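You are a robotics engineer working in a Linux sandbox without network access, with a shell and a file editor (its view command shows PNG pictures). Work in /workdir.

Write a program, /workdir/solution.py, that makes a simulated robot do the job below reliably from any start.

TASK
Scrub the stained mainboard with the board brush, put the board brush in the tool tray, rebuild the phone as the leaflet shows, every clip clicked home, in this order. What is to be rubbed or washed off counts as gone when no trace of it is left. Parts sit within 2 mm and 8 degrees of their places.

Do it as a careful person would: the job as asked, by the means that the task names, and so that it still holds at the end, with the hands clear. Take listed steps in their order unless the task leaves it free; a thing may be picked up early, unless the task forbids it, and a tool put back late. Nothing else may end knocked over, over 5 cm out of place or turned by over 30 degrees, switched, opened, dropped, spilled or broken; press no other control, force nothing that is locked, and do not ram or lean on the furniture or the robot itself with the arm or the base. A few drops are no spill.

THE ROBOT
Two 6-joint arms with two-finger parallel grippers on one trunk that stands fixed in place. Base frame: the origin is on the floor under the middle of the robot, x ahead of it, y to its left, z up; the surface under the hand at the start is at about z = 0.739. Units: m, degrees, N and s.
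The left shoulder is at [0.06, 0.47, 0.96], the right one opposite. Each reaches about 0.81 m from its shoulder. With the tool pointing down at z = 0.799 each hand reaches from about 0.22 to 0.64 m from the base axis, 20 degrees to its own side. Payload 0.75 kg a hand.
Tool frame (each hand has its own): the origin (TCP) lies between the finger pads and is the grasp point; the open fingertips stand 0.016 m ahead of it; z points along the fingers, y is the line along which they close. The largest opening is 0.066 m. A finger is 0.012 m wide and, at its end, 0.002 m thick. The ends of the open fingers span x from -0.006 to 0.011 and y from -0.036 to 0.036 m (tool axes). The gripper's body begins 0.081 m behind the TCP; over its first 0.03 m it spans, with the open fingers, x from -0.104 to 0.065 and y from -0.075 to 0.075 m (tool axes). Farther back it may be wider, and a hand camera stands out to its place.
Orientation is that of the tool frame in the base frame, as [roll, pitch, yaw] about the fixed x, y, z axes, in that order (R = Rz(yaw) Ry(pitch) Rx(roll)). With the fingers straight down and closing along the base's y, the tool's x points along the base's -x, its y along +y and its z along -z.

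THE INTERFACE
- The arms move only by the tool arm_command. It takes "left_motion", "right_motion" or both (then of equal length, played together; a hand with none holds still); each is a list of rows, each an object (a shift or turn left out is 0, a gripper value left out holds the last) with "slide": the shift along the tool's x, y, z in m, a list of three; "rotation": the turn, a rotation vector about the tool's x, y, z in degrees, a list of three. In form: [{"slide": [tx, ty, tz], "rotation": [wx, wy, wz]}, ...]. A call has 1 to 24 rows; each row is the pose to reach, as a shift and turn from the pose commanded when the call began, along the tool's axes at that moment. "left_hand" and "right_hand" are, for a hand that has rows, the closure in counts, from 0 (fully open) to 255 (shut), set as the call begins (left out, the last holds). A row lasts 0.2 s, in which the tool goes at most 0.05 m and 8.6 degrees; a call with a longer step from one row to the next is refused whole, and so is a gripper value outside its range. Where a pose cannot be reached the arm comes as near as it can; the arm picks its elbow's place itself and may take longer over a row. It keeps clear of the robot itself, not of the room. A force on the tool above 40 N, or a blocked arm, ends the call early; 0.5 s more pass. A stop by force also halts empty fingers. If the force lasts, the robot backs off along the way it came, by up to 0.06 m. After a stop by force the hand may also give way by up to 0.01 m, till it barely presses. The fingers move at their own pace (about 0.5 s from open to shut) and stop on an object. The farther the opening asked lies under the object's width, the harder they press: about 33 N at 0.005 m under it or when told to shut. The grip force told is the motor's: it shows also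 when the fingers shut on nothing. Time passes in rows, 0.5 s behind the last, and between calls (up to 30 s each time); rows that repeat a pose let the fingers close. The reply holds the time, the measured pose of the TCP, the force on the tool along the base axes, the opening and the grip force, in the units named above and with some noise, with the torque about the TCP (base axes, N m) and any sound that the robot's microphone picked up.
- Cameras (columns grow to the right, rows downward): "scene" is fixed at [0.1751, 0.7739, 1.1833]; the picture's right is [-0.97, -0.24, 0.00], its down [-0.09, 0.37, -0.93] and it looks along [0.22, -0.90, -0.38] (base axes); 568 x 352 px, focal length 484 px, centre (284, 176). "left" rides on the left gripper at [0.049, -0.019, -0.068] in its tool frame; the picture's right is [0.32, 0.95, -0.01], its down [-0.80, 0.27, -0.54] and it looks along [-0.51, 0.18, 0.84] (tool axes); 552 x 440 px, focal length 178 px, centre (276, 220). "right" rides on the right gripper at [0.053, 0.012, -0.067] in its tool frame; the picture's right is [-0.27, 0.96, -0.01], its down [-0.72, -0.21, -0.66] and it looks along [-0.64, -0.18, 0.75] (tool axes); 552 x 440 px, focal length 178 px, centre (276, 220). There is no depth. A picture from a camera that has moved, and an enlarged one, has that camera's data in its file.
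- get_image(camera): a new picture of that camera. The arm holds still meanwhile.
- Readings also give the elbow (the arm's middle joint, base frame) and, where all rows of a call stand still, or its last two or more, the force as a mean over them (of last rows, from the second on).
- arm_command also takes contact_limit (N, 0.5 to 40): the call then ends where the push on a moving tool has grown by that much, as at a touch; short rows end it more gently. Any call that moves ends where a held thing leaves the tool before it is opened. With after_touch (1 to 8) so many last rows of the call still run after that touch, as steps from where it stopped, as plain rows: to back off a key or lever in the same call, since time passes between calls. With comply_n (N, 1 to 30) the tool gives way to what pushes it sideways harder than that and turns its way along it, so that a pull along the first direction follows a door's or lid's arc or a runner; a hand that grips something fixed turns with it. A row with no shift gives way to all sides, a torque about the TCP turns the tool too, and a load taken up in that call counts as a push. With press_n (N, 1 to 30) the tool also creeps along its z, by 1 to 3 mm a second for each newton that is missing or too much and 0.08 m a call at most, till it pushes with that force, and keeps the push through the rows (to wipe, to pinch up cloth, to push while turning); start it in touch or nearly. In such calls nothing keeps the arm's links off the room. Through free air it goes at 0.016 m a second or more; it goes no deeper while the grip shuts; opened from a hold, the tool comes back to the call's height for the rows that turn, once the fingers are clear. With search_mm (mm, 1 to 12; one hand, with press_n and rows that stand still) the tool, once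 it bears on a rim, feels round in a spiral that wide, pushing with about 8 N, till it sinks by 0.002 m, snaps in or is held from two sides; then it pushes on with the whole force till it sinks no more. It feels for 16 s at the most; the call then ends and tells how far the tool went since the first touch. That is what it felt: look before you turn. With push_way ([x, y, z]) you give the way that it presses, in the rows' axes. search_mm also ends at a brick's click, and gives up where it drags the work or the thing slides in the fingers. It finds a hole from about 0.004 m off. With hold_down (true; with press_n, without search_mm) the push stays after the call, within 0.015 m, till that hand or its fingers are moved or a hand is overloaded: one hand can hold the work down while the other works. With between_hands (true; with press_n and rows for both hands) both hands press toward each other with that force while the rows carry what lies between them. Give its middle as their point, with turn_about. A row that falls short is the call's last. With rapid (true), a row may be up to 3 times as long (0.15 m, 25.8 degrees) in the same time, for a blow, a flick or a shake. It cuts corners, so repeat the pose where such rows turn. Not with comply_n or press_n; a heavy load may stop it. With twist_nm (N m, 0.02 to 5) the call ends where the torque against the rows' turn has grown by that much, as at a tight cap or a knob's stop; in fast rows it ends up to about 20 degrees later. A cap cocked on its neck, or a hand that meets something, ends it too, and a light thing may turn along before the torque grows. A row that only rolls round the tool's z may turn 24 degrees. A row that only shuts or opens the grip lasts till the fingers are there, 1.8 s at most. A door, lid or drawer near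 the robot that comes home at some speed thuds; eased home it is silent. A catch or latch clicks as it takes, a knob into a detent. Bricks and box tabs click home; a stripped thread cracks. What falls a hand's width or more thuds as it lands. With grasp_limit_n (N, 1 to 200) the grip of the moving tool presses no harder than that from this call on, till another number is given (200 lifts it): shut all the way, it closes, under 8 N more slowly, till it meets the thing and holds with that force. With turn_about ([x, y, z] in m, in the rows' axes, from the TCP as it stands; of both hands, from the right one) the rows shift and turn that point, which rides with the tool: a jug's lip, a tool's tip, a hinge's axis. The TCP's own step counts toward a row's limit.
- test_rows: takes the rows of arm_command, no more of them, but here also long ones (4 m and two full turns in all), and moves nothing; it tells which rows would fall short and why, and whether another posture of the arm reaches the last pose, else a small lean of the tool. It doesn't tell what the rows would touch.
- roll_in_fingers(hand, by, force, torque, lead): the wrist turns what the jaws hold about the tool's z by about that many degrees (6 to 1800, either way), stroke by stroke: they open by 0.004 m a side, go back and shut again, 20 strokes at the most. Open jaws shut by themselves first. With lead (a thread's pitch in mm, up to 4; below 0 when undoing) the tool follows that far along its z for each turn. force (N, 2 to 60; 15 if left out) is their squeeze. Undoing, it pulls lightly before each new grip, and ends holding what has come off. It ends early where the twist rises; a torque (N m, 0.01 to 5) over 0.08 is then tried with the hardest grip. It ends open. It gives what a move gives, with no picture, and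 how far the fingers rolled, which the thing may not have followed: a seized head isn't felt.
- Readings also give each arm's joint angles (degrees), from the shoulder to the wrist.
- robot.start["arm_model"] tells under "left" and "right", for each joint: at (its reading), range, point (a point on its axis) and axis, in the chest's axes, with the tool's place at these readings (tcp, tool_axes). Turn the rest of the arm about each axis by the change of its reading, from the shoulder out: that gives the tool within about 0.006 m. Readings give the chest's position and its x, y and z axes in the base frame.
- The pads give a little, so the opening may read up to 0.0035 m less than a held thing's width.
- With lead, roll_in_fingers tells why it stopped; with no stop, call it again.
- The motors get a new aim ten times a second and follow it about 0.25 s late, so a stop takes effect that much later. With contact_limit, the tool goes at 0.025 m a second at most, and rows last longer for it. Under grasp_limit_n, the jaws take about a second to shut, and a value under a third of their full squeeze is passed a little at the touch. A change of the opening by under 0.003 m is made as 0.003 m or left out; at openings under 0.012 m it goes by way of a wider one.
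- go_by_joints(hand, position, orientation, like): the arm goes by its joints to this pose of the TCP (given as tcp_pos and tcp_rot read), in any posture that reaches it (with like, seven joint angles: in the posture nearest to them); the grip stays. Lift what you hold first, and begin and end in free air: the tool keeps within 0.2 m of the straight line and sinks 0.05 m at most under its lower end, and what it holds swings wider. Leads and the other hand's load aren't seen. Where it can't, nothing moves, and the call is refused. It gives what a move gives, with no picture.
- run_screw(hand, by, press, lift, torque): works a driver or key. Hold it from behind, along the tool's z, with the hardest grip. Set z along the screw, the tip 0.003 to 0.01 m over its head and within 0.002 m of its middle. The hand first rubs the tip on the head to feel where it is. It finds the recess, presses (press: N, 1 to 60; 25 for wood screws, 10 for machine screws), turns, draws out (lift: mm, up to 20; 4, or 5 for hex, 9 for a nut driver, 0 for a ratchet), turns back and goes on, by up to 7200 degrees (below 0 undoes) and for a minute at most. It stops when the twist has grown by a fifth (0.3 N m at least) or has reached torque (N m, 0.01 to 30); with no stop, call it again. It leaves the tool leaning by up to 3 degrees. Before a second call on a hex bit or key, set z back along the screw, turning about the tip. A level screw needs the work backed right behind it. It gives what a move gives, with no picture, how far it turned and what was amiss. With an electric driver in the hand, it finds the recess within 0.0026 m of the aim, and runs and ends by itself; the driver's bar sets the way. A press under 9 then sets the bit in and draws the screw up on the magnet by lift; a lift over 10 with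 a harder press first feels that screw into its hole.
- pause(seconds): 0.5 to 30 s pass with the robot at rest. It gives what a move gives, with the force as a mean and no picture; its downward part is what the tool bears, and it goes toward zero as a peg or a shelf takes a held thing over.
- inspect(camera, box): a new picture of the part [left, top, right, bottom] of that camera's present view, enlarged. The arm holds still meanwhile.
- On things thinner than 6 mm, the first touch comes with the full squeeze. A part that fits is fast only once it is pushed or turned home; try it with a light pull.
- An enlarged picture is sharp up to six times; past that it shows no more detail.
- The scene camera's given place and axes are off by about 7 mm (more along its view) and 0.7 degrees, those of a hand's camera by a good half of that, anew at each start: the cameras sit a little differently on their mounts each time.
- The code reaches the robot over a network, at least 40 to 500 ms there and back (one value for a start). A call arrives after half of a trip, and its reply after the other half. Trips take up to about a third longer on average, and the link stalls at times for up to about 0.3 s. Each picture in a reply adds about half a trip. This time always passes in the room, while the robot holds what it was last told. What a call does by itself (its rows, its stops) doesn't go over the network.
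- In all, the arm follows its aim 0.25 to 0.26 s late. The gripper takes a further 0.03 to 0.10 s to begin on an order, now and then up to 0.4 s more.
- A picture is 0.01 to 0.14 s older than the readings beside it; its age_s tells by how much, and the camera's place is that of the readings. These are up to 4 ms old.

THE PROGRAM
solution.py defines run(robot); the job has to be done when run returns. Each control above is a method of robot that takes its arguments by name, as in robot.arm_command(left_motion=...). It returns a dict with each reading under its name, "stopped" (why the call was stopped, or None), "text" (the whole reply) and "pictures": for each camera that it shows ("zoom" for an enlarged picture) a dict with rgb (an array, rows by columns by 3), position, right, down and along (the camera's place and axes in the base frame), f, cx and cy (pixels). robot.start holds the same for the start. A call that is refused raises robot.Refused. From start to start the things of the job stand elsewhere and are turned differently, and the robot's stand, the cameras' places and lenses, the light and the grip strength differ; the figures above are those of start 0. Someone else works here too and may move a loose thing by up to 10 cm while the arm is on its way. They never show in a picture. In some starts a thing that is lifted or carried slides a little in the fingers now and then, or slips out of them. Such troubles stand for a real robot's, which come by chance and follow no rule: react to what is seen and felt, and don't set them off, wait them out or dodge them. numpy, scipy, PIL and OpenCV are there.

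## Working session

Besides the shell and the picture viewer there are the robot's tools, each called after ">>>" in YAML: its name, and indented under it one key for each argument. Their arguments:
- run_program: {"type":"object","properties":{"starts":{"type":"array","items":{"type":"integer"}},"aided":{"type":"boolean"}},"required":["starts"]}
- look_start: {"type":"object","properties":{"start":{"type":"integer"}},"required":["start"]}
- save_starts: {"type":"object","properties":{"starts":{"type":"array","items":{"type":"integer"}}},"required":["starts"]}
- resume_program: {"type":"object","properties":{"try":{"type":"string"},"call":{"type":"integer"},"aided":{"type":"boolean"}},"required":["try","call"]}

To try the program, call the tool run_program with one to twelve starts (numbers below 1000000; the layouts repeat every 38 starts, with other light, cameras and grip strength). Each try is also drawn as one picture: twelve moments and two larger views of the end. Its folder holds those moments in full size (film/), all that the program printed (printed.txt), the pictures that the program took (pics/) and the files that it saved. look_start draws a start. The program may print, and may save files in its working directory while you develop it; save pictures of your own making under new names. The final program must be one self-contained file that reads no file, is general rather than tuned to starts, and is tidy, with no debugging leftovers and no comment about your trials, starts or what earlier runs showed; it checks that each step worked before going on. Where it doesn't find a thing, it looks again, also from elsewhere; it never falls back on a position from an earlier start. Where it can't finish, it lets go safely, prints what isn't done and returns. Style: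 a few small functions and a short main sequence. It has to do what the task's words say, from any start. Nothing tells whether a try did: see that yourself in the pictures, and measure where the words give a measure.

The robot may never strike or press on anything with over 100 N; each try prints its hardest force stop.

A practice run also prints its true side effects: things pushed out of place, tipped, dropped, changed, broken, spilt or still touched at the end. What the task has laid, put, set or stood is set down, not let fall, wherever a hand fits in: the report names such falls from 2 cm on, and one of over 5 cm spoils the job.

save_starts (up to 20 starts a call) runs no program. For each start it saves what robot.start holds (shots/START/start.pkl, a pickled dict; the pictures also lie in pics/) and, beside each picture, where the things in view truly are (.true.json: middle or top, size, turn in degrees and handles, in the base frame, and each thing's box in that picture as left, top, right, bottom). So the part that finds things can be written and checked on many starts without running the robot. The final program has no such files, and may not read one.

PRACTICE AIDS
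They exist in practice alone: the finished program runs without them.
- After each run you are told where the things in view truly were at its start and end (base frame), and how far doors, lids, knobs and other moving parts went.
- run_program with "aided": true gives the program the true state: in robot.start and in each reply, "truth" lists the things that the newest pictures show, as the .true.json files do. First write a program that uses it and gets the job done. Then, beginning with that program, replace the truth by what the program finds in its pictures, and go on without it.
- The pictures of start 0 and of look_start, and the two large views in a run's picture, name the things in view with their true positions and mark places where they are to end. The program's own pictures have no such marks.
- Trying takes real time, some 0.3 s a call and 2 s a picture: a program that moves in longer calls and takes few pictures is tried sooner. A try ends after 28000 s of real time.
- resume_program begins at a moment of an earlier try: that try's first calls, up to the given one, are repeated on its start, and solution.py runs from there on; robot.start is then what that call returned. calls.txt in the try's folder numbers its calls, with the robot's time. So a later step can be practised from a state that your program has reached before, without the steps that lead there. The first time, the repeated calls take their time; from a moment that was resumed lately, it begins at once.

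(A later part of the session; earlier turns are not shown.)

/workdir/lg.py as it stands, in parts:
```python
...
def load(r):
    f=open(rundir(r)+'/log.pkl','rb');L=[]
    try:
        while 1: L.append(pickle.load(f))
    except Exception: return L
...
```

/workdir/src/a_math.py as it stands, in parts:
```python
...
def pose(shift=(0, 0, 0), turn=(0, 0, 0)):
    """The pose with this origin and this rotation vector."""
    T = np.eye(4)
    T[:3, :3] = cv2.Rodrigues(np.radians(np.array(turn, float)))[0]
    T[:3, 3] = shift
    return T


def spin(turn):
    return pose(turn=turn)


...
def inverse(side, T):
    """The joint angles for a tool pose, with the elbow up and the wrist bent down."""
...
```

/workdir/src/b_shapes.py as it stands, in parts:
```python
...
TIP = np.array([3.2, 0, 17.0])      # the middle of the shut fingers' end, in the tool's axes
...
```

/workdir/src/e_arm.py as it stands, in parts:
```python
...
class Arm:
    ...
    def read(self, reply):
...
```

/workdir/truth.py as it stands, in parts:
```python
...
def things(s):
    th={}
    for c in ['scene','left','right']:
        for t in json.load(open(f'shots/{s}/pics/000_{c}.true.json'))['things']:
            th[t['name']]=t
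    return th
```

```bash
cd /workdir && cat src/e_arm.py src/z_debug.py x_common.py x3.py mk.sh lg.py
```

```text
# -------------------------------------------------------------------- arms

class Trouble(Exception):
    """A step did not work."""


def hand_pose(tip, yaw, lean=0):
    """The tool pose with the fingertips there, pointing down and leaning toward the heading yaw."""
    return pose(tip, yaw * Z) @ spin((180 - lean) * Y) @ pose(-TIP)


class Arm:
    """One arm, commanded joint by joint so that its sag and friction can be allowed for."""
    SAG = np.array([0, -1.2, -.4, 0, -.13, 0])          # command minus angle, in the middle of the friction
    FRICTION = np.array([.3, .6, .45, .2, .17, .4])     # half the width of the dead band
    STIFFNESS = np.radians([43, 265, 227, 10, 37, 10.4]) * 1000     # N mm per degree
    LIFT_LIMIT = 69.9

    def __init__(self, robot, belief, side):
        self.robot, self.belief, self.side = robot, belief, side
        self.slot, self.load, self.sounds, self.q = belief.reserve(belief.ARM_DOUBT), None, [], 0
        self.read(robot.start)
        picture = robot.start["pictures"][side]
        self.focal, self.middle = picture["f"], np.array([picture["cx"], picture["cy"]])
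        self.given_mount, self.mount_readings = inv(forward(side, self.q)) @ camera_pose(picture), []
        self.command = self.q + self.SAG
        self.fingers = Thing("fingers", None)
        belief.put(self.fingers, np.eye(4), np.zeros(6), self)

    # what is known about it

    def read(self, reply):
        def value(name):
            return np.array(reply[f"{self.side}_{name}"], float)
        before, self.q = self.q, np.delete(value("joint angles"), 2)
        travel = min(1, norm((self.q - before) * [1, 1, .5, 1, .5, .3]) / 30)
        self.belief.loosen(self.slot, np.sqrt(travel) * self.belief.ARM_DRIFT)
        self.poses = [pose(value("tcp_pos") * 1000,
                           Rotation.from_euler("xyz", value("tcp_rot"), degrees=True).as_rotvec(degrees=True))]
        self.angles, self.force, self.opening = self.q, value("contact_force"), 1000 * value("opening")
        self.squeeze, self.reply, self.view = value("finger_force"), reply, View()
        self.fuse()

    def fuse(self):
        """The joint angles that agree best with all readings taken at this posture."""
        back = inv(forward(self.side, self.angles))
        weight = np.sqrt(len(self.poses)) / np.array([.12, .12, .12, .05, .05, .05])
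        miss = np.mean([as_vector(back @ T) for T in self.poses], 0)
        A = np.r_[jacobian(self.side, self.angles) * weight[:, None], np.eye(6) / 0.04]
        self.q = self.angles + np.linalg.lstsq(A, np.r_[miss * weight, np.zeros(6)], rcond=None)[0]

    @staticmethod
    def bending(q):
        """How each offset and sag of the error model shows in the joints."""
        levers = np.sin(np.radians([q[1] + 11, q[1] + q[2], q[1] + q[2] + q[4]])) - [.85, .95, 0]
        return np.c_[np.eye(6), np.eye(6)[:, [1, 2, 4]] * levers]

    def sensitivity(self):
        J = jacobian(self.side, self.q + self.offsets(self.q))
        return np.c_[J @ self.bending(self.q), np.r_[self.tool[:3, :3].T, np.zeros((3, 3))]]

    def offsets(self, q):
        return self.bending(q) @ self.belief.state[self.slot[:9]]

    def pose_at(self, q):
        return pose(self.belief.state[self.slot[9:12]]) @ forward(self.side, q + self.offsets(q))

    def joints_for(self, T):
        q = inverse(self.side, pose(-self.belief.state[self.slot[9:12]]) @ T)
        return q - self.offsets(q - self.offsets(q))

    @property
    def tool(self):
        return self.pose_at(self.q)

    @property
    def tip(self):
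        return apply(self.tool, TIP)

    @property
    def mount(self):
        return self.given_mount @ nudge(self.belief.state[self.slot[12:]])

    @property
    def eye(self):
        return self.tool @ self.mount

    # its camera

    def snap(self, point=None, size=0):
        """Add a picture to the view from this posture: whole, or enlarged to a patch of that size at the point."""
        if point is None:
            picture = self.robot.get_image(camera=self.side)["pictures"][self.side]
        else:
            seen = apply(inv(self.eye), point)
            scale = self.focal / max(seen[2], 10)
            half = self.middle * np.clip(size * scale / (2 * self.middle[1]), 1 / 6, 1)
            centre = np.clip(seen[:2] * scale + self.middle, half, 2 * self.middle - half)
            box = [float(v) for v in np.r_[centre - half, centre + half]]
            picture = self.robot.inspect(camera=self.side, box=box)["pictures"]["zoom"]
        told = camera_pose(picture) @ inv(self.given_mount)
        self.mount_readings.append(as_vector(inv(told) @ self.poses[0]))
        self.poses.append(told @ nudge(np.mean(self.mount_readings, 0)))
        self.fuse()
        self.view.add(picture)
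        DEBUG.picture(self, picture)

    def see(self, thing, least=0.35, within=0, yaws=(-6, -3, 0, 3, 6)):
        """Match a thing in the pictures taken at this posture, after a search within so many mm of its place."""
        bodies = [] if thing is self.fingers else Fingers(self.opening).blades(60)
        if self.load and self.load is not thing:
            bodies.append(apply(self.load.pose, self.load.shape.points))
        self.view.screen_off([apply(inv(self.mount), body) for body in bodies])
        hint, shape = None, thing.shape
        if within:
            plane = self.belief.expect(self, thing)[0] @ pose(shape.face * Z)
            hint = Survey(self.view, plane, shape.radius + 5 * shape.step + within, shape.step).find(shape, yaws)[0][1]
        return self.belief.observe(self, self.view, thing, least, hint)

    # its motion

    def swing(self, T):
        """Go through free air by the joints. This also sets the command to a known pose."""
        q = self.joints_for(T) + self.SAG
        aim = forward(self.side, q)
        angles = Rotation.from_matrix(aim[:3, :3]).as_euler("xyz", degrees=True)
        self.read(self.robot.go_by_joints(hand=self.side, position=list(aim[:3, 3] / 1000), orientation=list(angles)))
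        self.command = q

    def send(self, commands, opening=None, **options):
        """Play rows of joint commands."""
        if opening is not None:
            options[f"{self.side}_hand"] = int(round(255 * np.clip(1 - opening / 66, 0, 1)))
        commands = np.array(commands)
        commands[:, 1] = commands[:, 1].clip(max=self.LIFT_LIMIT)
        for first in range(0, len(commands), 24):
            chunk, back = commands[first:first + 24], inv(forward(self.side, self.command))
            moves = [as_vector(back @ forward(self.side, q)) for q in chunk]
            options[f"{self.side}_motion"] = [{"slide": list(m[:3] / 1000), "rotation": list(m[3:])} for m in moves]
            self.read(self.robot.arm_command(**options))
            self.command = chunk[-1]
            DEBUG.move(self)

    def grip(self, opening, rows=3, **options):
        self.send([self.command] * rows, opening, **options)

    def follow(self, path, bias=0, **options):
        """Lead each joint through these angles, its command ahead by its friction."""
        q, commands = self.q, []
        for goal in path:
            moving = abs(goal - q) > [.015, .01, .01, .06, .03, .15]
            commands.append(np.where(moving, goal + np.sign(goal - q) * self.FRICTION + bias, q) + self.SAG)
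            q = np.where(moving, goal, q)
        self.send(commands, **options)

    def go(self, *goals, pace=35, **options):
        """Move the tool in straight lines through these poses, easing into the last."""
        start, path = self.tool, []
        for goal in goals:
            move = as_vector(inv(start) @ goal)
            n = int(max(norm(move[:3]) / pace, norm(move[3:]) / 6)) + 1
            steps = np.r_[1:n, n - .4, n] if goal is goals[-1] else np.r_[1:n + 1]
            path += [self.joints_for(between(start, goal, step / n)) for step in steps]
            start = goal
        self.follow(path, **options)


import pickle, time, re, os
np.set_printoptions(precision=2, suppress=True, linewidth=200)


def draw_fit(view, shape, T, T0=None, size=300, label=''):
    P = shape.edges(inv(T)[:3, 3])[0]
    C = apply(T, P); P = P[view.clear(C)]; C = apply(T, P)
    best = None
    for f, c, im in view.pictures:
        u = C[:, :2] / C[:, 2:] * f + c
        ok = ((u > 0) & (u < im.shape[1::-1])).all(1)
        if best is None or ok.sum() * f > best[0]: best = (ok.sum() * f, f, c, im, u[ok])
    _, f, c, im, u = best
    lo, hi = (u.min(0), u.max(0)) if len(u) else (np.zeros(2), np.array(im.shape[1::-1]))
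    w = min(max((hi - lo).max() * 1.15 + 40, 60), 552); k = size / w; o = (lo + hi) / 2 - w / 2
    out = cv2.warpAffine(np.uint8(255 * ((im[..., ::-1] - 12).clip(0, 255) / 255) ** .75), np.c_[np.eye(2) * k, -o * k], (size, size), flags=cv2.INTER_CUBIC)
    for TT, col, st in ((T0, (0, 0, 255), 4), (T, (0, 255, 0), 1)):
        if TT is None: continue
        C = apply(TT, P[::st])
        for x, y in np.round((C[:, :2] / C[:, 2:] * f + c - o) * k).astype(int):
            if 0 <= x < size and 0 <= y < size: out[y, x] = col
    cv2.putText(out, label, (2, 11), 0, .38, (0, 0, 0), 3); cv2.putText(out, label, (2, 11), 0, .38, (0, 255, 255), 1)
    return out


class DEBUG:
    n = 0; npic = 0; calls = 0; log = None; txt = None

    @classmethod
    def keep(c, *a):
        if c.log is None: c.log = open('log.pkl', 'wb')
        pickle.dump(a, c.log); c.log.flush()

    @classmethod
    def say(c, *a):
        if c.txt is None: c.txt = open('log.txt', 'w')
        print('[%d]' % c.calls, *a, file=c.txt, flush=True)

    @classmethod
    def picture(c, arm, p):
        c.npic += 1
        arm.view.ids = getattr(arm.view, 'ids', []) + [c.npic]
        c.keep('pic', c.npic, p['f'], p['cx'], p['cy'], cv2.imencode('.jpg', p['rgb'][..., ::-1], [cv2.IMWRITE_JPEG_QUALITY, 95])[1], arm.side, arm.q, arm.eye, arm.mount, arm.opening, arm.belief.table)

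    @classmethod
    def fit(c, arm, view, thing, T, S, move, quality, surprise):
        c.n += 1
        c.say('  fit', c.n, 'pic', c.npic, arm.side[0], thing.name, 'held' if thing.hand else '', 'q %.2f s %.1f' % (quality, surprise), move, 'sd', np.sqrt(np.diag(S)))
        im = draw_fit(view, thing.shape, T @ nudge(move), T, label='%d %s q%.2f s%.1f' % (c.n, thing.name, quality, surprise))
        c.keep('fit', c.n, thing.name, view.ids, view.screens, T, S, move, quality, surprise, cv2.imencode('.png', im)[1], arm.side, arm.q, bool(thing.hand))

    @classmethod
    def move(c, arm):
        r = arm.reply
        c.keep('move', c.calls, arm.side, arm.command, arm.q, arm.force, arm.tool, r['time_s'])
        extra = [l for l in r['text'].split('\n') if not re.match(r'(time_s|left_|right_|chest|left joints allow|right joints allow)', l) and l.strip()]
        if r['stopped'] or extra: c.say('  TEXT', r['stopped'], extra)

    @classmethod
    def wrap(c, robot):
        class W:
            start = robot.start; Refused = robot.Refused
            def __getattr__(s, name):
                def f(**k):
                    r = getattr(robot, name)(**k); c.calls += 1
                    if 'truth' in r: c.truth.update({t['name']: t for t in r['truth']})
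                    return r
                return f
        c.truth = {t['name']: t for t in robot.start.get('truth', [])}
        return W()
say=DEBUG.say
def tpose(n):
    t=DEBUG.truth[n];return pose(np.r_[t['centre'][:2],t['foot_top_z'][0]]*1000,t['yaw']*Z)
def radial(A,p): return heading(p-SHOULDER[A.side])
def reachable(A,T,lim=62):
    while A.joints_for(T)[1]>lim: T=pose(-5*unit((T[:3,3]-SHOULDER[A.side])*[1,1,0]))@T
    return T
def viewpose(A,p,yaw,lean,dist): return reachable(A,hand_pose(p,radial(A,p)+yaw,lean)@pose([-8,0,-dist]))
def park(A): A.swing(hand_pose([330,400 if A.side=='left' else -400,930],0))
def calib_fingers(A,p):
    A.go(viewpose(A,p,0,0,70))
    for o in (66,128*66/255,31*66/255):
        A.grip(o);A.fingers.shape=Fingers(round(o/66*255)*66/255-.1)
        for y in ((-1,1) if o>30 else (0,)): A.snap(apply(A.tool,TIP+[0,y*o/2,-5]),45)
        A.see(A.fingers)
def calib_frame(A,F):
    c=F.pose[:3,3]
    for yaw,lean,d in ((0,10,130),(-70,0,90),(60,15,70),(0,35,70),(0,-10,60)):
        A.go(viewpose(A,c,yaw,lean,d),opening=66)
        for x in(-45,45): A.snap(apply(F.pose,[x,0,0]),110)
        A.see(F,within=40)
def setup(robot,sides='lr'):
    robot=DEBUG.wrap(robot);B=Belief(741)
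    L=Arm(robot,B,'left');R=Arm(robot,B,'right')
    F=Thing('phone frame',Shape(FRAME));T=tpose('phone frame');B.state[0]=T[2,3]-JIG;B.covariance[0,0]=1
    B.put(F,T,[.5,.5,0,.02,.02,.5])
    for A,O,n in((R,L,'large parts tray'),(L,R,'small parts tray')):
        if A.side[0] not in sides: continue
        park(O);A.swing(viewpose(A,tpose(n)[:3,3],0,0,200));A.snap()
        calib_fingers(A,np.array([330,150 if A is L else -150,B.table]));calib_frame(A,F)
        say('cal',B.state[A.slot],B.table,as_vector(F.pose))
    return robot,B,L,R,F

SEAT={'selfie camera':(-67,6.5,FLOOR),'coin motor':(-67,-24,FLOOR),'earpiece':(-67,-8,FLOOR),'wide camera':(-48,22,FLOOR),'main camera':(-63.5,22,FLOOR),
'stained mainboard':(-29.7,0,FLOOR),'loudspeaker':(62.75,18.5,FLOOR),'charging board':(62.75,-14.5,FLOOR),'flat battery':(13.25,4.25,FLOOR),'link ribbon':(26.2,-28.4,FLOOR+2.6),
'board shield':(-42,0,FLOOR+2.9),'fingerprint sensor':(-35.7,0,FLOOR+4.1),'back cover':(0,0,8.8),'camera bezel':(-55.6,21.8,10.4)}
def settle(A,T,tol=(.4,.4,.5),rise=6,tries=8,point=TIP):
    bias=np.zeros(3);u=spin(radial(A,T[:3,3])*Z)[:3,:3];log=[]
    for i in range(tries):
        G=pose(bias)@T
        A.go(pose(rise*Z)@G,G,pace=3)
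        e=apply(T,point)-apply(A.tool,point);log.append(u.T@e)
        if (abs(log[-1])<tol).all(): break
        bias+=e/(i+1.5)
    say('settle',*log)
def press(A,T,forces):
    q=A.joints_for(T)
    for f in forces:
        c=q+A.SAG+np.degrees(jacobian(A.side,q)[:3].T@(T[:3,:3].T@(-f*Z)))/A.STIFFNESS;A.send([(c+A.command)/2,c,c])
        say('press',f,'tip',A.tip-apply(T,TIP),'F',A.force)
def grasp_pose(A,P,at,turns,lean):
    """closing axis = part's y turned by one of turns"""
    p=apply(P,at);rad=radial(A,p)
    yaw=min([heading(P[:,0])+t for t in turns],key=lambda y:abs(wrap(y-rad)))
    return hand_pose(p,yaw,lean)
def look(A,th,size=None,**k):
    P=A.tool@th.pose if th.hand else th.pose
    A.snap(apply(P,th.shape.face*Z),size or 2*th.shape.radius+15);return A.see(th,**k)
def run(robot):
    robot,B,L,R,F=setup(robot,'l');A=L
    for n,w,turns,gz in (('selfie camera',8,(0,90,180,270),1.3),('coin motor',10,range(0,360,5),1.8),('earpiece',14,(0,90,180,270),1.8)):
        th=Thing(n,Shape(PRISMS[n]))
        if n not in DEBUG.truth: A.go(viewpose(A,tpose('charging board')[:3,3]+[60,0,0],0,0,150));A.snap()
        B.put(th,tpose(n),[1,1,.5,.05,.05,1.5])
        T=grasp_pose(A,th.pose,[0,0,gz],turns,0)
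        A.go(pose(40*Z)@A.tool,pose(40*Z)@T,opening=w+9);look(A,th,within=6)
        T=grasp_pose(A,th.pose,[0,0,gz],turns,0)
        A.go(pose(10*Z)@T);look(A,th)
        T=grasp_pose(A,th.pose,[0,0,gz],turns,0);say(n,'height',th.pose[2,3]-B.table,A.joints_for(T))
        settle(A,T,(1,.7,.4));look(A,th)
        H=inv(A.tool)@th.pose;say('before',as_vector(inv(H)@pose(TIP)@spin(180*Y)))
        A.grip(0,6,grasp_limit_n=15);say('opening',A.opening,A.squeeze,A.force)
        B.put(th,H,[.7,.7,.3,2,2,3],A);A.load=th;look(A,th)
        A.go(pose(30*Z)@A.tool);B.loosen(th.slot,[.3,.3,.2,2,2,1]);look(A,th);say('held',as_vector(inv(th.pose)@pose(TIP)@spin(180*Y)),A.opening)
        def goal():
            S=F.pose@pose(SEAT[n]);rad=radial(A,S[:3,3])
            G=min([S@spin(t*Z)@inv(th.pose) for t in (turns if n!='earpiece' else (0,180))],key=lambda G:abs(A.joints_for(G)[5]))
            G=hand_pose(apply(G,TIP),heading(G[:,1])-90);return pose(S[:3,3]-(G@th.pose)[:3,3])@G
        A.go(pose(30*Z)@goal());A.snap(apply(F.pose,SEAT[n]),90);A.see(F)
        A.go(pose(10*Z)@goal());A.snap(apply(F.pose,SEAT[n]),70);A.see(F);A.see(th)
        say(A.joints_for(goal()))
        settle(A,pose(3*Z)@goal(),(.3,.3,1),4,12,th.pose[:3,3]);A.snap(apply(F.pose,SEAT[n]),50);A.see(F);A.see(th)
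        say('part',as_vector(inv(F.pose@pose(SEAT[n]))@A.tool@th.pose))
        press(A,goal(),(1,3))
        A.snap(apply(F.pose,SEAT[n]),50);A.see(F);B.loosen(th.slot,[.3,.3,.5,2,2,1]);A.see(th)
        say('part',as_vector(inv(F.pose@pose(SEAT[n]))@A.tool@th.pose))
        A.send([A.q+A.SAG]);P=A.tool@th.pose;A.grip(A.opening+4,5);A.load=None;B.put(th,P,[.6,.6,.8,4,4,3])
        A.go(pose(25*Z)@A.tool,pace=8);A.grip(40);A.snap(apply(F.pose,SEAT[n]),60);A.see(F);A.see(th)
        say('placed',as_vector(inv(F.pose@pose(SEAT[n]))@th.pose),DEBUG.truth[n])
        T=hand_pose(apply(th.pose,th.shape.high*Z),heading(A.tool[:,1])-90)
        A.go(pose(10*Z)@T,opening=0);A.grip(0);A.go(pose(2*Z)@T,pace=3);press(A,T,(2,5,10,15,20,25,30,3))
        A.go(pose(25*Z)@A.tool,pace=8);A.grip(40);A.snap(apply(F.pose,SEAT[n]),60);A.see(F);B.loosen(th.slot,[.6,.6,.8,4,4,3]);A.see(th)
        say('pressed',as_vector(inv(F.pose@pose(SEAT[n]))@th.pose),DEBUG.truth[n])
#!/bin/bash
# usage: mk.sh experiment.py
cd /workdir; cat src/a_math.py src/b_shapes.py src/c_vision.py src/e_arm.py src/z_debug.py "$@" > solution.py; python3 -c "import solution"
"""python3 lg.py RUN fits a b | pics a b | pic list"""
import sys,pickle,glob,cv2,numpy as np
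from mont import mont
def rundir(r): return sorted(glob.glob('/workdir/runs/'+(r if '_' in r else '%03d_*'%int(r))))[0]
def load(r):
    f=open(rundir(r)+'/log.pkl','rb');L=[]
    try:
        while 1: L.append(pickle.load(f))
    except Exception: return L
def ids(a):
    o=[]
    for s in a.split(','):
        p=list(map(int,s.split('-')));o+=range(p[0],p[-1]+1)
    return o
if __name__=='__main__':
    L=load(sys.argv[1]);I=ids(sys.argv[3]);sc=float(sys.argv[4]) if len(sys.argv)>4 else 1
    if sys.argv[2]=='fits':
        ims=[cv2.imdecode(l[10],1) for l in L if l[0]=='fit' and l[1] in I];out=mont(ims,min(len(ims),int(1600/300/sc)),sc)
    else:
        P=[l for l in L if l[0]=='pic' and l[1] in I];out=mont([np.uint8(255*(cv2.imdecode(l[5],1)/255)**.8) for l in P],min(len(P),int(1700/552/sc)),sc,[l[1] for l in P])
    cv2.imwrite('/workdir/v/a.png',out)
```

View /workdir/start0/pics/000_scene.png

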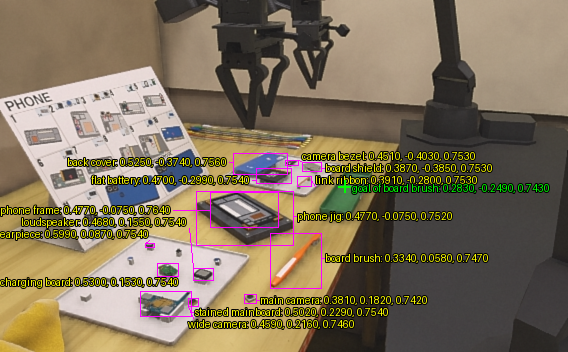

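View /workdir/start0/pics/000_left.png

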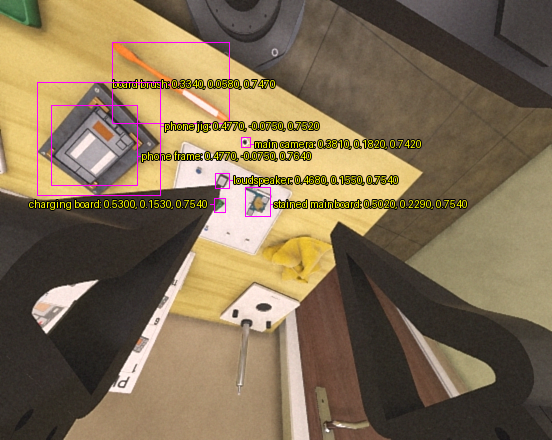

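```bash
cd /workdir && cat truth.py mont.py && python3 -c "
from truth import *
for n,t in things(0).items(): print(n,t)
" && ls runs && cat runs/015*/printed.txt | head -20; ls runs/015*
```

```text
import json,collections,numpy as np
def things(s):
    th={}
    for c in ['scene','left','right']:
        for t in json.load(open(f'shots/{s}/pics/000_{c}.true.json'))['things']:
            th[t['name']]=t
    return th
import sys,cv2,numpy as np
def mont(ims,cols,scale=1.0,labels=None):
    h=max(i.shape[0] for i in ims);w=max(i.shape[1] for i in ims)
    rows=(len(ims)+cols-1)//cols
    out=np.zeros((rows*h,cols*w,3),np.uint8)
    for k,i in enumerate(ims):
        if i.ndim==2: i=cv2.cvtColor(i,cv2.COLOR_GRAY2BGR)
        out[k//cols*h:k//cols*h+i.shape[0],k%cols*w:k%cols*w+i.shape[1]]=i
    if scale!=1: out=cv2.resize(out,None,fx=scale,fy=scale,interpolation=cv2.INTER_AREA if scale<1 else cv2.INTER_CUBIC)
    if labels:
        for k,l in enumerate(labels):
            o=(int(k%cols*w*scale)+2,int(k//cols*h*scale)+12)
            cv2.putText(out,str(l),o,0,0.42,(0,0,0),3);cv2.putText(out,str(l),o,0,0.42,(0,255,255),1)
    return out
if __name__=='__main__':
    cols=int(sys.argv[1]);sc=float(sys.argv[2]);fs=sys.argv[3:]
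    cv2.imwrite('/workdir/v/a.png',mont([cv2.imread(f) for f in fs],cols,sc,[f.split('/')[-1][:-4] for f in fs]))
board brush {'name': 'board brush', 'centre': [0.334, 0.058, 0.747], 'size': [0.179, 0.015, 0.016], 'yaw': -104.0, 'tilt': 0, 'foot_top_z': [0.739, 0.755], 'box': [326, 58, 451, 72]}
stained mainboard {'name': 'stained mainboard', 'centre': [0.502, 0.229, 0.754], 'size': [0.059, 0.064, 0.003], 'yaw': -98.0, 'tilt': 0, 'foot_top_z': [0.752, 0.756], 'box': [465, 129, 508, 166]}
tool tray {'name': 'tool tray', 'top': [0.283, -0.249, 0.743], 'size': [0.248, 0.06], 'yaw': -96.0}
earpiece {'name': 'earpiece', 'centre': [0.599, 0.087, 0.754], 'size': [0.008, 0.014, 0.004], 'yaw': 102.0, 'tilt': 0, 'foot_top_z': [0.752, 0.756]}
charging board {'name': 'charging board', 'centre': [0.53, 0.153, 0.754], 'size': [0.02, 0.035, 0.004], 'yaw': -121.0, 'tilt': 0, 'foot_top_z': [0.752, 0.756], 'box': [424, 163, 437, 170]}
flat battery {'name': 'flat battery', 'centre': [0.47, -0.299, 0.754], 'size': [0.074, 0.055, 0.005], 'yaw': 73.0, 'tilt': 0, 'foot_top_z': [0.752, 0.757], 'box': [196, 181, 232, 203]}
main camera {'name': 'main camera', 'centre': [0.381, 0.182, 0.742], 'size': [0.013, 0.013, 0.007], 'yaw': 140.0, 'tilt': 0, 'foot_top_z': [0.739, 0.746], 'box': [462, 69, 478, 84]}
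wide camera {'name': 'wide camera', 'centre': [0.459, 0.216, 0.746], 'size': [0.011, 0.011, 0.006], 'yaw': -111.0, 'tilt': 0, 'foot_top_z': [0.743, 0.749], 'box': [470, 121, 482, 129]}
loudspeaker {'name': 'loudspeaker', 'centre': [0.468, 0.155, 0.754], 'size': [0.02, 0.027, 0.005], 'yaw': 76.0, 'tilt': 0, 'foot_top_z': [0.752, 0.757], 'box': [427, 133, 447, 149]}
link ribbon {'name': 'link ribbon', 'centre': [0.391, -0.28, 0.753], 'size': [0.066, 0.006, 0.002], 'yaw': -104.0, 'tilt': 0, 'foot_top_z': [0.752, 0.754], 'box': [188, 157, 221, 161]}
board shield {'name': 'board shield', 'centre': [0.387, -0.385, 0.753], 'size': [0.032, 0.06, 0.001], 'yaw': 49.0, 'tilt': 0, 'foot_top_z': [0.752, 0.753], 'box': [152, 158, 170, 183]}
fingerprint sensor {'name': 'fingerprint sensor', 'centre': [0.463, 0.106, 0.753], 'size': [0.012, 0.012, 0.002], 'yaw': 73.0, 'tilt': 0, 'foot_top_z': [0.752, 0.754], 'box': [403, 142, 411, 149]}
back cover {'name': 'back cover', 'centre': [0.525, -0.374, 0.756], 'size': [0.15, 0.068, 0.002], 'yaw': 71.0, 'tilt': 0, 'foot_top_z': [0.755, 0.757], 'box': [166, 203, 229, 228]}
camera bezel {'name': 'camera bezel', 'centre': [0.451, -0.403, 0.753], 'size': [0.034, 0.019, 0.002], 'yaw': -118.0, 'tilt': 0, 'foot_top_z': [0.752, 0.754], 'box': [164, 190, 180, 199]}
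phone frame {'name': 'phone frame', 'centre': [0.477, -0.075, 0.764], 'size': [0.152, 0.07, 0.009], 'yaw': -39.0, 'tilt': 0, 'foot_top_z': [0.759, 0.768], 'box': [282, 133, 349, 208]}
phone jig {'name': 'phone jig', 'centre': [0.477, -0.075, 0.752], 'size': [0.194, 0.11, 0.026], 'yaw': -39.0, 'tilt': 0, 'foot_top_z': [0.739, 0.766], 'box': [270, 113, 364, 215]}
003_start1
004_start8
005_start0
006_start0
007_start35
008_start35
009_start36
010_start36
010_start7
011_start7
012_start36
013_start36
014_start36
015_start36
016_start36
017_start36
017_start7
018_start36
calls.txt
film
film.png
log.pkl
log.txt
pics
printed.txt
solution.py
```

```bash
cd /workdir && python3 -c "
from truth import *
import collections
D=collections.defaultdict(list)
for s in range(38):
  for n,t in things(s).items(): D[n].append((t.get('centre') or t.get('top'))[:2])
for n,v in D.items():
  v=np.array(v);print(n,len(v),v.min(0),v.max(0))
import pickle
P=[pickle.load(open(f'shots/{s}/start.pkl','rb')) for s in range(38)]
for k in ('left_tcp_pos','right_tcp_pos','left_tcp_rot','chest position'):
  v=np.array([p[k] for p in P]);print(k,v.min(0),v.max(0))
print([round(p['pictures']['left']['f']) for p in P])
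print(P[0]['arm_model']['left'])
"; df -h /workdir | tail -1; du -sh runs
```

```text
board brush 38 [ 0.26 -0.04] [0.428 0.165]
stained mainboard 38 [0.328 0.106] [0.563 0.383]
tool tray 38 [ 0.224 -0.353] [ 0.422 -0.081]
earpiece 8 [ 0.502 -0.005] [0.599 0.266]
charging board 38 [0.406 0.03 ] [0.601 0.316]
flat battery 38 [ 0.386 -0.424] [ 0.632 -0.132]
main camera 29 [ 0.252 -0.024] [0.602 0.421]
wide camera 27 [ 0.241 -0.078] [0.569 0.448]
loudspeaker 38 [0.354 0.034] [0.535 0.308]
link ribbon 38 [ 0.305 -0.403] [ 0.572 -0.137]
board shield 38 [ 0.321 -0.515] [ 0.665 -0.242]
fingerprint sensor 33 [ 0.374 -0.017] [0.512 0.251]
back cover 38 [ 0.457 -0.496] [ 0.726 -0.176]
camera bezel 38 [ 0.387 -0.534] [ 0.709 -0.237]
phone frame 34 [ 0.414 -0.208] [0.57  0.069]
phone jig 24 [ 0.414 -0.208] [0.57  0.069]
small parts tray 22 [0.393 0.049] [0.608 0.341]
coin motor 8 [0.446 0.08 ] [0.552 0.245]
selfie camera 7 [0.487 0.168] [0.547 0.315]
screen cloth 2 [0.334 0.405] [0.467 0.484]
large parts tray 5 [ 0.408 -0.39 ] [ 0.597 -0.209]
left_tcp_pos [0.3011 0.0511 0.9585] [0.4613 0.4057 1.0986]
right_tcp_pos [ 0.2601 -0.7095  0.9556] [0.3504 0.0328 1.0871]
left_tcp_rot [ 178.9   -1.3 -180. ] [179.8  -0.7 180. ]
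chest position [-2.000e-04 -3.000e-04  9.599e-01] [2.000e-04 2.000e-04 9.602e-01]
[178, 206, 205, 198, 219, 208, 179, 220, 212, 214, 206, 200, 200, 212, 209, 194, 201, 189, 201, 191, 194, 192, 180, 178, 178, 186, 200, 216, 219, 186, 179, 218, 193, 186, 209, 214, 188, 187]
{'at': [39.6, 3.84, 0.01, 87.6, 0.0, 89.87, 39.45], 'range': [[-175.0, 175.0], [-104.0, 70.0], [0.0, 0.0], [2.0, 178.0], [-175.0, 175.0], [-105.0, 126.0], [-175.0, 175.0]], 'point': [[0.06, 0.47, -0.048], [0.06, 0.47, 0.0], [0.06, 0.47, 0.0], [0.1212, 0.4193, 0.2953], [0.2753, 0.2919, 0.2903], [0.3523, 0.2282, 0.2878], [0.3505, 0.2297, 0.1831]], 'axis': [[0.0, 0.0, -1.0], [0.6374, 0.7705, 0.0], [0.0, 0.0, 0.0], [0.6374, 0.7705, 0.0], [-0.7703, 0.6372, 0.025], [0.6374, 0.7705, 0.0], [0.0176, -0.0145, 0.9997]], 'slides': [False, False, False, False, False, False, False], 'tcp': [0.3489, 0.2311, 0.0881], 'tool_axes': [[-0.9999, 0.0017, 0.0168], [0.002, 0.9999, 0.0145], [-0.0168, 0.0145, -0.9998]]}
/dev/vda        252G  2.1G   80G   3% /
593M	runs
```

```bash
cd /workdir && cat > f1.py <<'E'
exec(open('src/a_math.py').read()+open('src/b_shapes.py').read())
from truth import things
def hand_pose(tip, yaw, lean=0): return pose(tip, yaw * Z) @ spin((180 - lean) * Y) @ pose(-TIP)
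def tp(t): return pose(np.r_[t['centre'][:2],t['foot_top_z'][0]]*1000,t['yaw']*Z)
def cost(side,T,lean):
    q=inverse(side,T)
    if q[1]>70 or q[2]<20 or abs(q[5])>168 or not 12<q[4]<120: return 99,q
    return (lean/40)**2+(max(0,55-q[2])/15)**2+(max(0,q[1]-64)/4)**2+(q[3]/70)**2+(q[5]/300)**2,q
def best(side,P,at,turns):
    r=[(*cost(side,P@hand_pose(at,t,l),l),l,t) for t in turns for l in range(-30,56,5)]
    return min(r,key=lambda a:a[0])
def s(r): return '%5.1f l%3d q3 %2.0f q2 %2.0f'%(r[0],r[2],r[1][2],r[1][1]) if r[0]<99 else ' '*22
for k in range(38):
    th=things(k);C=tp(th['back cover'])
    o=[s(min([best('right',C,at,(0,90,180,270)) for at in ([-55,31,0],[-35,-20,0],[-35,20,0])],key=lambda a:a[0])),s(best('right',tp(th['flat battery']),[0,0,0],(0,180))),s(best('right',tp(th['link ribbon']),[0,0,0],(0,180)))]
    if 'phone frame' in th:
        F=tp(th['phone frame'])
        for at,tt in (([-67,0,10],(0,90,180,270)),([13,4,10],(0,180)),([-42,-7,6],(90,270))):
            r={a:best(a,F,at,tt) for a in ('left','right')};a=min(r,key=lambda a:r[a][0]);o.append(a[0]+s(r[a]))
    print('%2d'%k,'|'.join(o))
E
echo "   cover pick | battery pick | ribbon pick | cam end | battery place | mainboard place"; python3 f1.py
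```

```text
   cover pick | battery pick | ribbon pick | cam end | battery place | mainboard place
 0   0.0 l  0 q3 87 q2 40|  0.0 l  0 q3 96 q2 36|  0.0 l  0 q3 113 q2 27|r  0.0 l  5 q3 59 q2 53|r  0.4 l-10 q3 48 q2 59|r  0.0 l  5 q3 62 q2 51
 1   0.0 l  0 q3 79 q2 44|  0.1 l  0 q3 93 q2 37|  0.1 l  0 q3 113 q2 28|l  0.3 l 20 q3 55 q2 56|r  0.4 l 20 q3 52 q2 57|r  0.4 l 20 q3 50 q2 59
 2   0.0 l  0 q3 94 q2 36|  0.0 l  0 q3 119 q2 24|  0.0 l  0 q3 136 q2 15|r  0.0 l  0 q3 87 q2 38|r  0.1 l  0 q3 87 q2 38|r  0.0 l  0 q3 90 q2 37
 3   0.0 l  0 q3 77 q2 44|  0.0 l  0 q3 74 q2 45|  0.0 l  0 q3 97 q2 34|r  0.9 l 35 q3 50 q2 60|r  0.1 l 15 q3 55 q2 54|l  0.8 l 35 q3 54 q2 58
 4   0.5 l 25 q3 54 q2 59|  0.7 l-15 q3 45 q2 62|  0.0 l  0 q3 73 q2 48|l  0.4 l 25 q3 53 q2 58|r  1.0 l 35 q3 53 q2 60|l  0.5 l 25 q3 52 q2 59
 5   0.0 l  0 q3 68 q2 48|  0.0 l  0 q3 74 q2 45|  0.0 l  0 q3 90 q2 37|r  0.2 l 15 q3 50 q2 57|l  1.4 l 45 q3 49 q2 63|r  0.1 l 15 q3 55 q2 55
 6   0.1 l 10 q3 60 q2 54|  0.3 l 10 q3 50 q2 59|  0.0 l  0 q3 76 q2 46|l  0.0 l  0 q3 61 q2 51|l  0.3 l 15 q3 50 q2 57|l  0.0 l  0 q3 54 q2 56
 7   0.0 l  0 q3 92 q2 37|  0.0 l  0 q3 108 q2 29|  0.0 l  0 q3 124 q2 21|r  0.2 l 15 q3 52 q2 56|r  0.0 l  0 q3 58 q2 52|r  0.1 l 10 q3 57 q2 53
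 8   0.0 l  0 q3 70 q2 48|  0.1 l  0 q3 77 q2 44|  0.0 l  0 q3 99 q2 33|l  0.1 l 10 q3 54 q2 54|r  0.6 l 25 q3 51 q2 58|l  0.2 l 15 q3 54 q2 55
 9   0.0 l  0 q3 60 q2 52|  0.1 l  0 q3 73 q2 46|  0.1 l  0 q3 97 q2 34|l  0.2 l 15 q3 54 q2 55|r  0.4 l 15 q3 49 q2 57|r  0.2 l 15 q3 51 q2 57
10   0.0 l  0 q3 63 q2 52|  0.0 l  0 q3 81 q2 43|  0.0 l  0 q3 100 q2 34|l  0.3 l 20 q3 56 q2 55|r  0.4 l 20 q3 53 q2 57|r  0.4 l 20 q3 51 q2 58
11   0.0 l  5 q3 57 q2 55|  0.0 l  0 q3 74 q2 47|  0.1 l  0 q3 99 q2 35|l  0.2 l 15 q3 55 q2 56|r  0.7 l 25 q3 50 q2 59|l  0.6 l 25 q3 52 q2 59
12   0.3 l 20 q3 53 q2 58|  0.0 l  0 q3 53 q2 57|  0.0 l  0 q3 83 q2 42|l  1.6 l 40 q3 49 q2 62|l                      |r  1.9 l 45 q3 49 q2 64
13   0.0 l  0 q3 93 q2 36|  0.0 l  0 q3 97 q2 35|  0.1 l  0 q3 117 q2 25|r  0.3 l 20 q3 59 q2 53|r  0.0 l  0 q3 62 q2 51|l  0.9 l 35 q3 51 q2 60
14   0.0 l  0 q3 55 q2 56|  0.1 l  0 q3 68 q2 50|  0.1 l  0 q3 94 q2 37|r  0.7 l 30 q3 55 q2 57|r  2.0 l-30 q3 40 q2 65|r  0.4 l 20 q3 50 q2 58
15   0.2 l 15 q3 58 q2 54|  0.1 l  0 q3 63 q2 51|  0.1 l  0 q3 90 q2 38
16   0.0 l  0 q3 54 q2 56|  0.1 l  5 q3 55 q2 56|  0.0 l  0 q3 81 q2 43|l  0.5 l 25 q3 56 q2 56|r  1.2 l 35 q3 48 q2 61|l  0.5 l 25 q3 52 q2 58
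17   0.2 l 15 q3 52 q2 57|  0.3 l 10 q3 50 q2 58|  0.1 l  0 q3 79 q2 44|l  0.2 l 15 q3 54 q2 55|r  1.0 l 35 q3 52 q2 59|l  0.3 l 15 q3 50 q2 58
18   0.8 l 35 q3 55 q2 60|                      |  0.0 l  0 q3 67 q2 51|r  0.9 l 35 q3 55 q2 59|r  0.2 l 15 q3 59 q2 53|l  1.0 l 35 q3 50 q2 61
19   0.5 l 25 q3 55 q2 58|  0.1 l  5 q3 52 q2 58|  0.0 l  0 q3 80 q2 44|l  0.0 l  5 q3 58 q2 53|l  0.4 l 25 q3 55 q2 56|r  0.5 l 25 q3 50 q2 59
20   0.0 l  0 q3 66 q2 51|  0.0 l  0 q3 66 q2 51|  0.0 l  0 q3 89 q2 40
21   0.3 l 20 q3 58 q2 56|  0.0 l  5 q3 59 q2 55|  0.1 l  0 q3 87 q2 41|l  1.1 l 35 q3 52 q2 60|r  0.3 l 20 q3 54 q2 57|l  1.5 l 40 q3 51 q2 62
22   0.0 l  0 q3 81 q2 43|  0.0 l  0 q3 101 q2 34|  0.0 l  0 q3 118 q2 26|r  0.0 l  5 q3 60 q2 52|r  0.1 l  0 q3 62 q2 51|r  0.0 l  0 q3 59 q2 53
23   0.0 l  5 q3 53 q2 56|  0.1 l 10 q3 53 q2 56|  0.0 l  0 q3 76 q2 45
24   0.0 l  0 q3 61 q2 53|  0.1 l  0 q3 84 q2 42|  0.0 l  0 q3 105 q2 32|r  0.4 l 20 q3 54 q2 57|r  0.0 l  0 q3 54 q2 55|r  0.1 l 10 q3 52 q2 57
25   0.0 l  5 q3 52 q2 57|  0.1 l  5 q3 52 q2 57|  0.1 l  0 q3 80 q2 43|l  0.1 l 10 q3 54 q2 55|r  0.9 l 30 q3 49 q2 60|l  0.2 l 15 q3 57 q2 54
26   0.0 l  0 q3 108 q2 30|  0.0 l  0 q3 113 q2 28|  0.0 l  0 q3 131 q2 19|r  0.0 l  0 q3 65 q2 50|r  0.0 l  0 q3 84 q2 40|r  0.0 l  0 q3 74 q2 46
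27   0.0 l  0 q3 96 q2 36|  0.0 l  0 q3 96 q2 37|  0.0 l  0 q3 116 q2 27|r  0.3 l 20 q3 57 q2 55|r  0.0 l  0 q3 57 q2 54|r  0.2 l 10 q3 51 q2 58
28   0.0 l  0 q3 70 q2 48|  0.0 l  0 q3 73 q2 47|  0.0 l  0 q3 97 q2 35|l  0.5 l 25 q3 53 q2 57|r  0.2 l 15 q3 52 q2 56|l  0.6 l 25 q3 49 q2 59
29   0.1 l 10 q3 61 q2 54|  0.1 l  0 q3 60 q2 54|  0.1 l  0 q3 90 q2 40|r  1.1 l 40 q3 51 q2 62|r  0.3 l 20 q3 59 q2 54|l  3.5 l 50 q3 43 q2 69
30   0.3 l 20 q3 57 q2 56|  1.0 l-25 q3 46 q2 63|  0.1 l  0 q3 69 q2 49
31   0.3 l 15 q3 50 q2 59|  0.5 l 20 q3 50 q2 60|  0.0 l  0 q3 58 q2 55|l  0.2 l 15 q3 54 q2 55|l  3.1 l 45 q3 42 q2 67|l  0.3 l 15 q3 51 q2 58
32   0.2 l 10 q3 50 q2 59|  0.0 l  0 q3 63 q2 53|  0.0 l  0 q3 88 q2 41|l  0.1 l 10 q3 51 q2 57|r  0.4 l 25 q3 52 q2 59|l  0.1 l 10 q3 56 q2 55
33   0.8 l 30 q3 49 q2 62|  1.1 l-30 q3 48 q2 62|  0.0 l  0 q3 64 q2 52|l  0.1 l 10 q3 55 q2 55|l  0.8 l 30 q3 51 q2 60|l  0.4 l 20 q3 54 q2 57
34   0.0 l  0 q3 101 q2 33|  0.0 l  0 q3 110 q2 28|  0.0 l  0 q3 124 q2 22|r  0.1 l 10 q3 58 q2 53|r  0.0 l  0 q3 72 q2 46|r  0.0 l  0 q3 55 q2 55
35   0.0 l  0 q3 119 q2 25|  0.1 l  0 q3 124 q2 23|  0.0 l  0 q3 140 q2 15|r  0.0 l  0 q3 76 q2 45|r  0.0 l  0 q3 92 q2 37|r  0.0 l  0 q3 83 q2 41
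36   0.0 l  5 q3 59 q2 53|  0.1 l  5 q3 52 q2 57|  0.0 l  0 q3 74 q2 46|l  0.0 l  0 q3 61 q2 51|l  0.2 l 10 q3 51 q2 56|l  0.0 l  0 q3 59 q2 52
37   0.0 l  0 q3 105 q2 30|  0.0 l  0 q3 105 q2 30|  0.0 l  0 q3 123 q2 21|r  0.1 l 15 q3 58 q2 53|r  0.0 l  0 q3 68 q2 47|r  0.5 l-10 q3 47 q2 59
```

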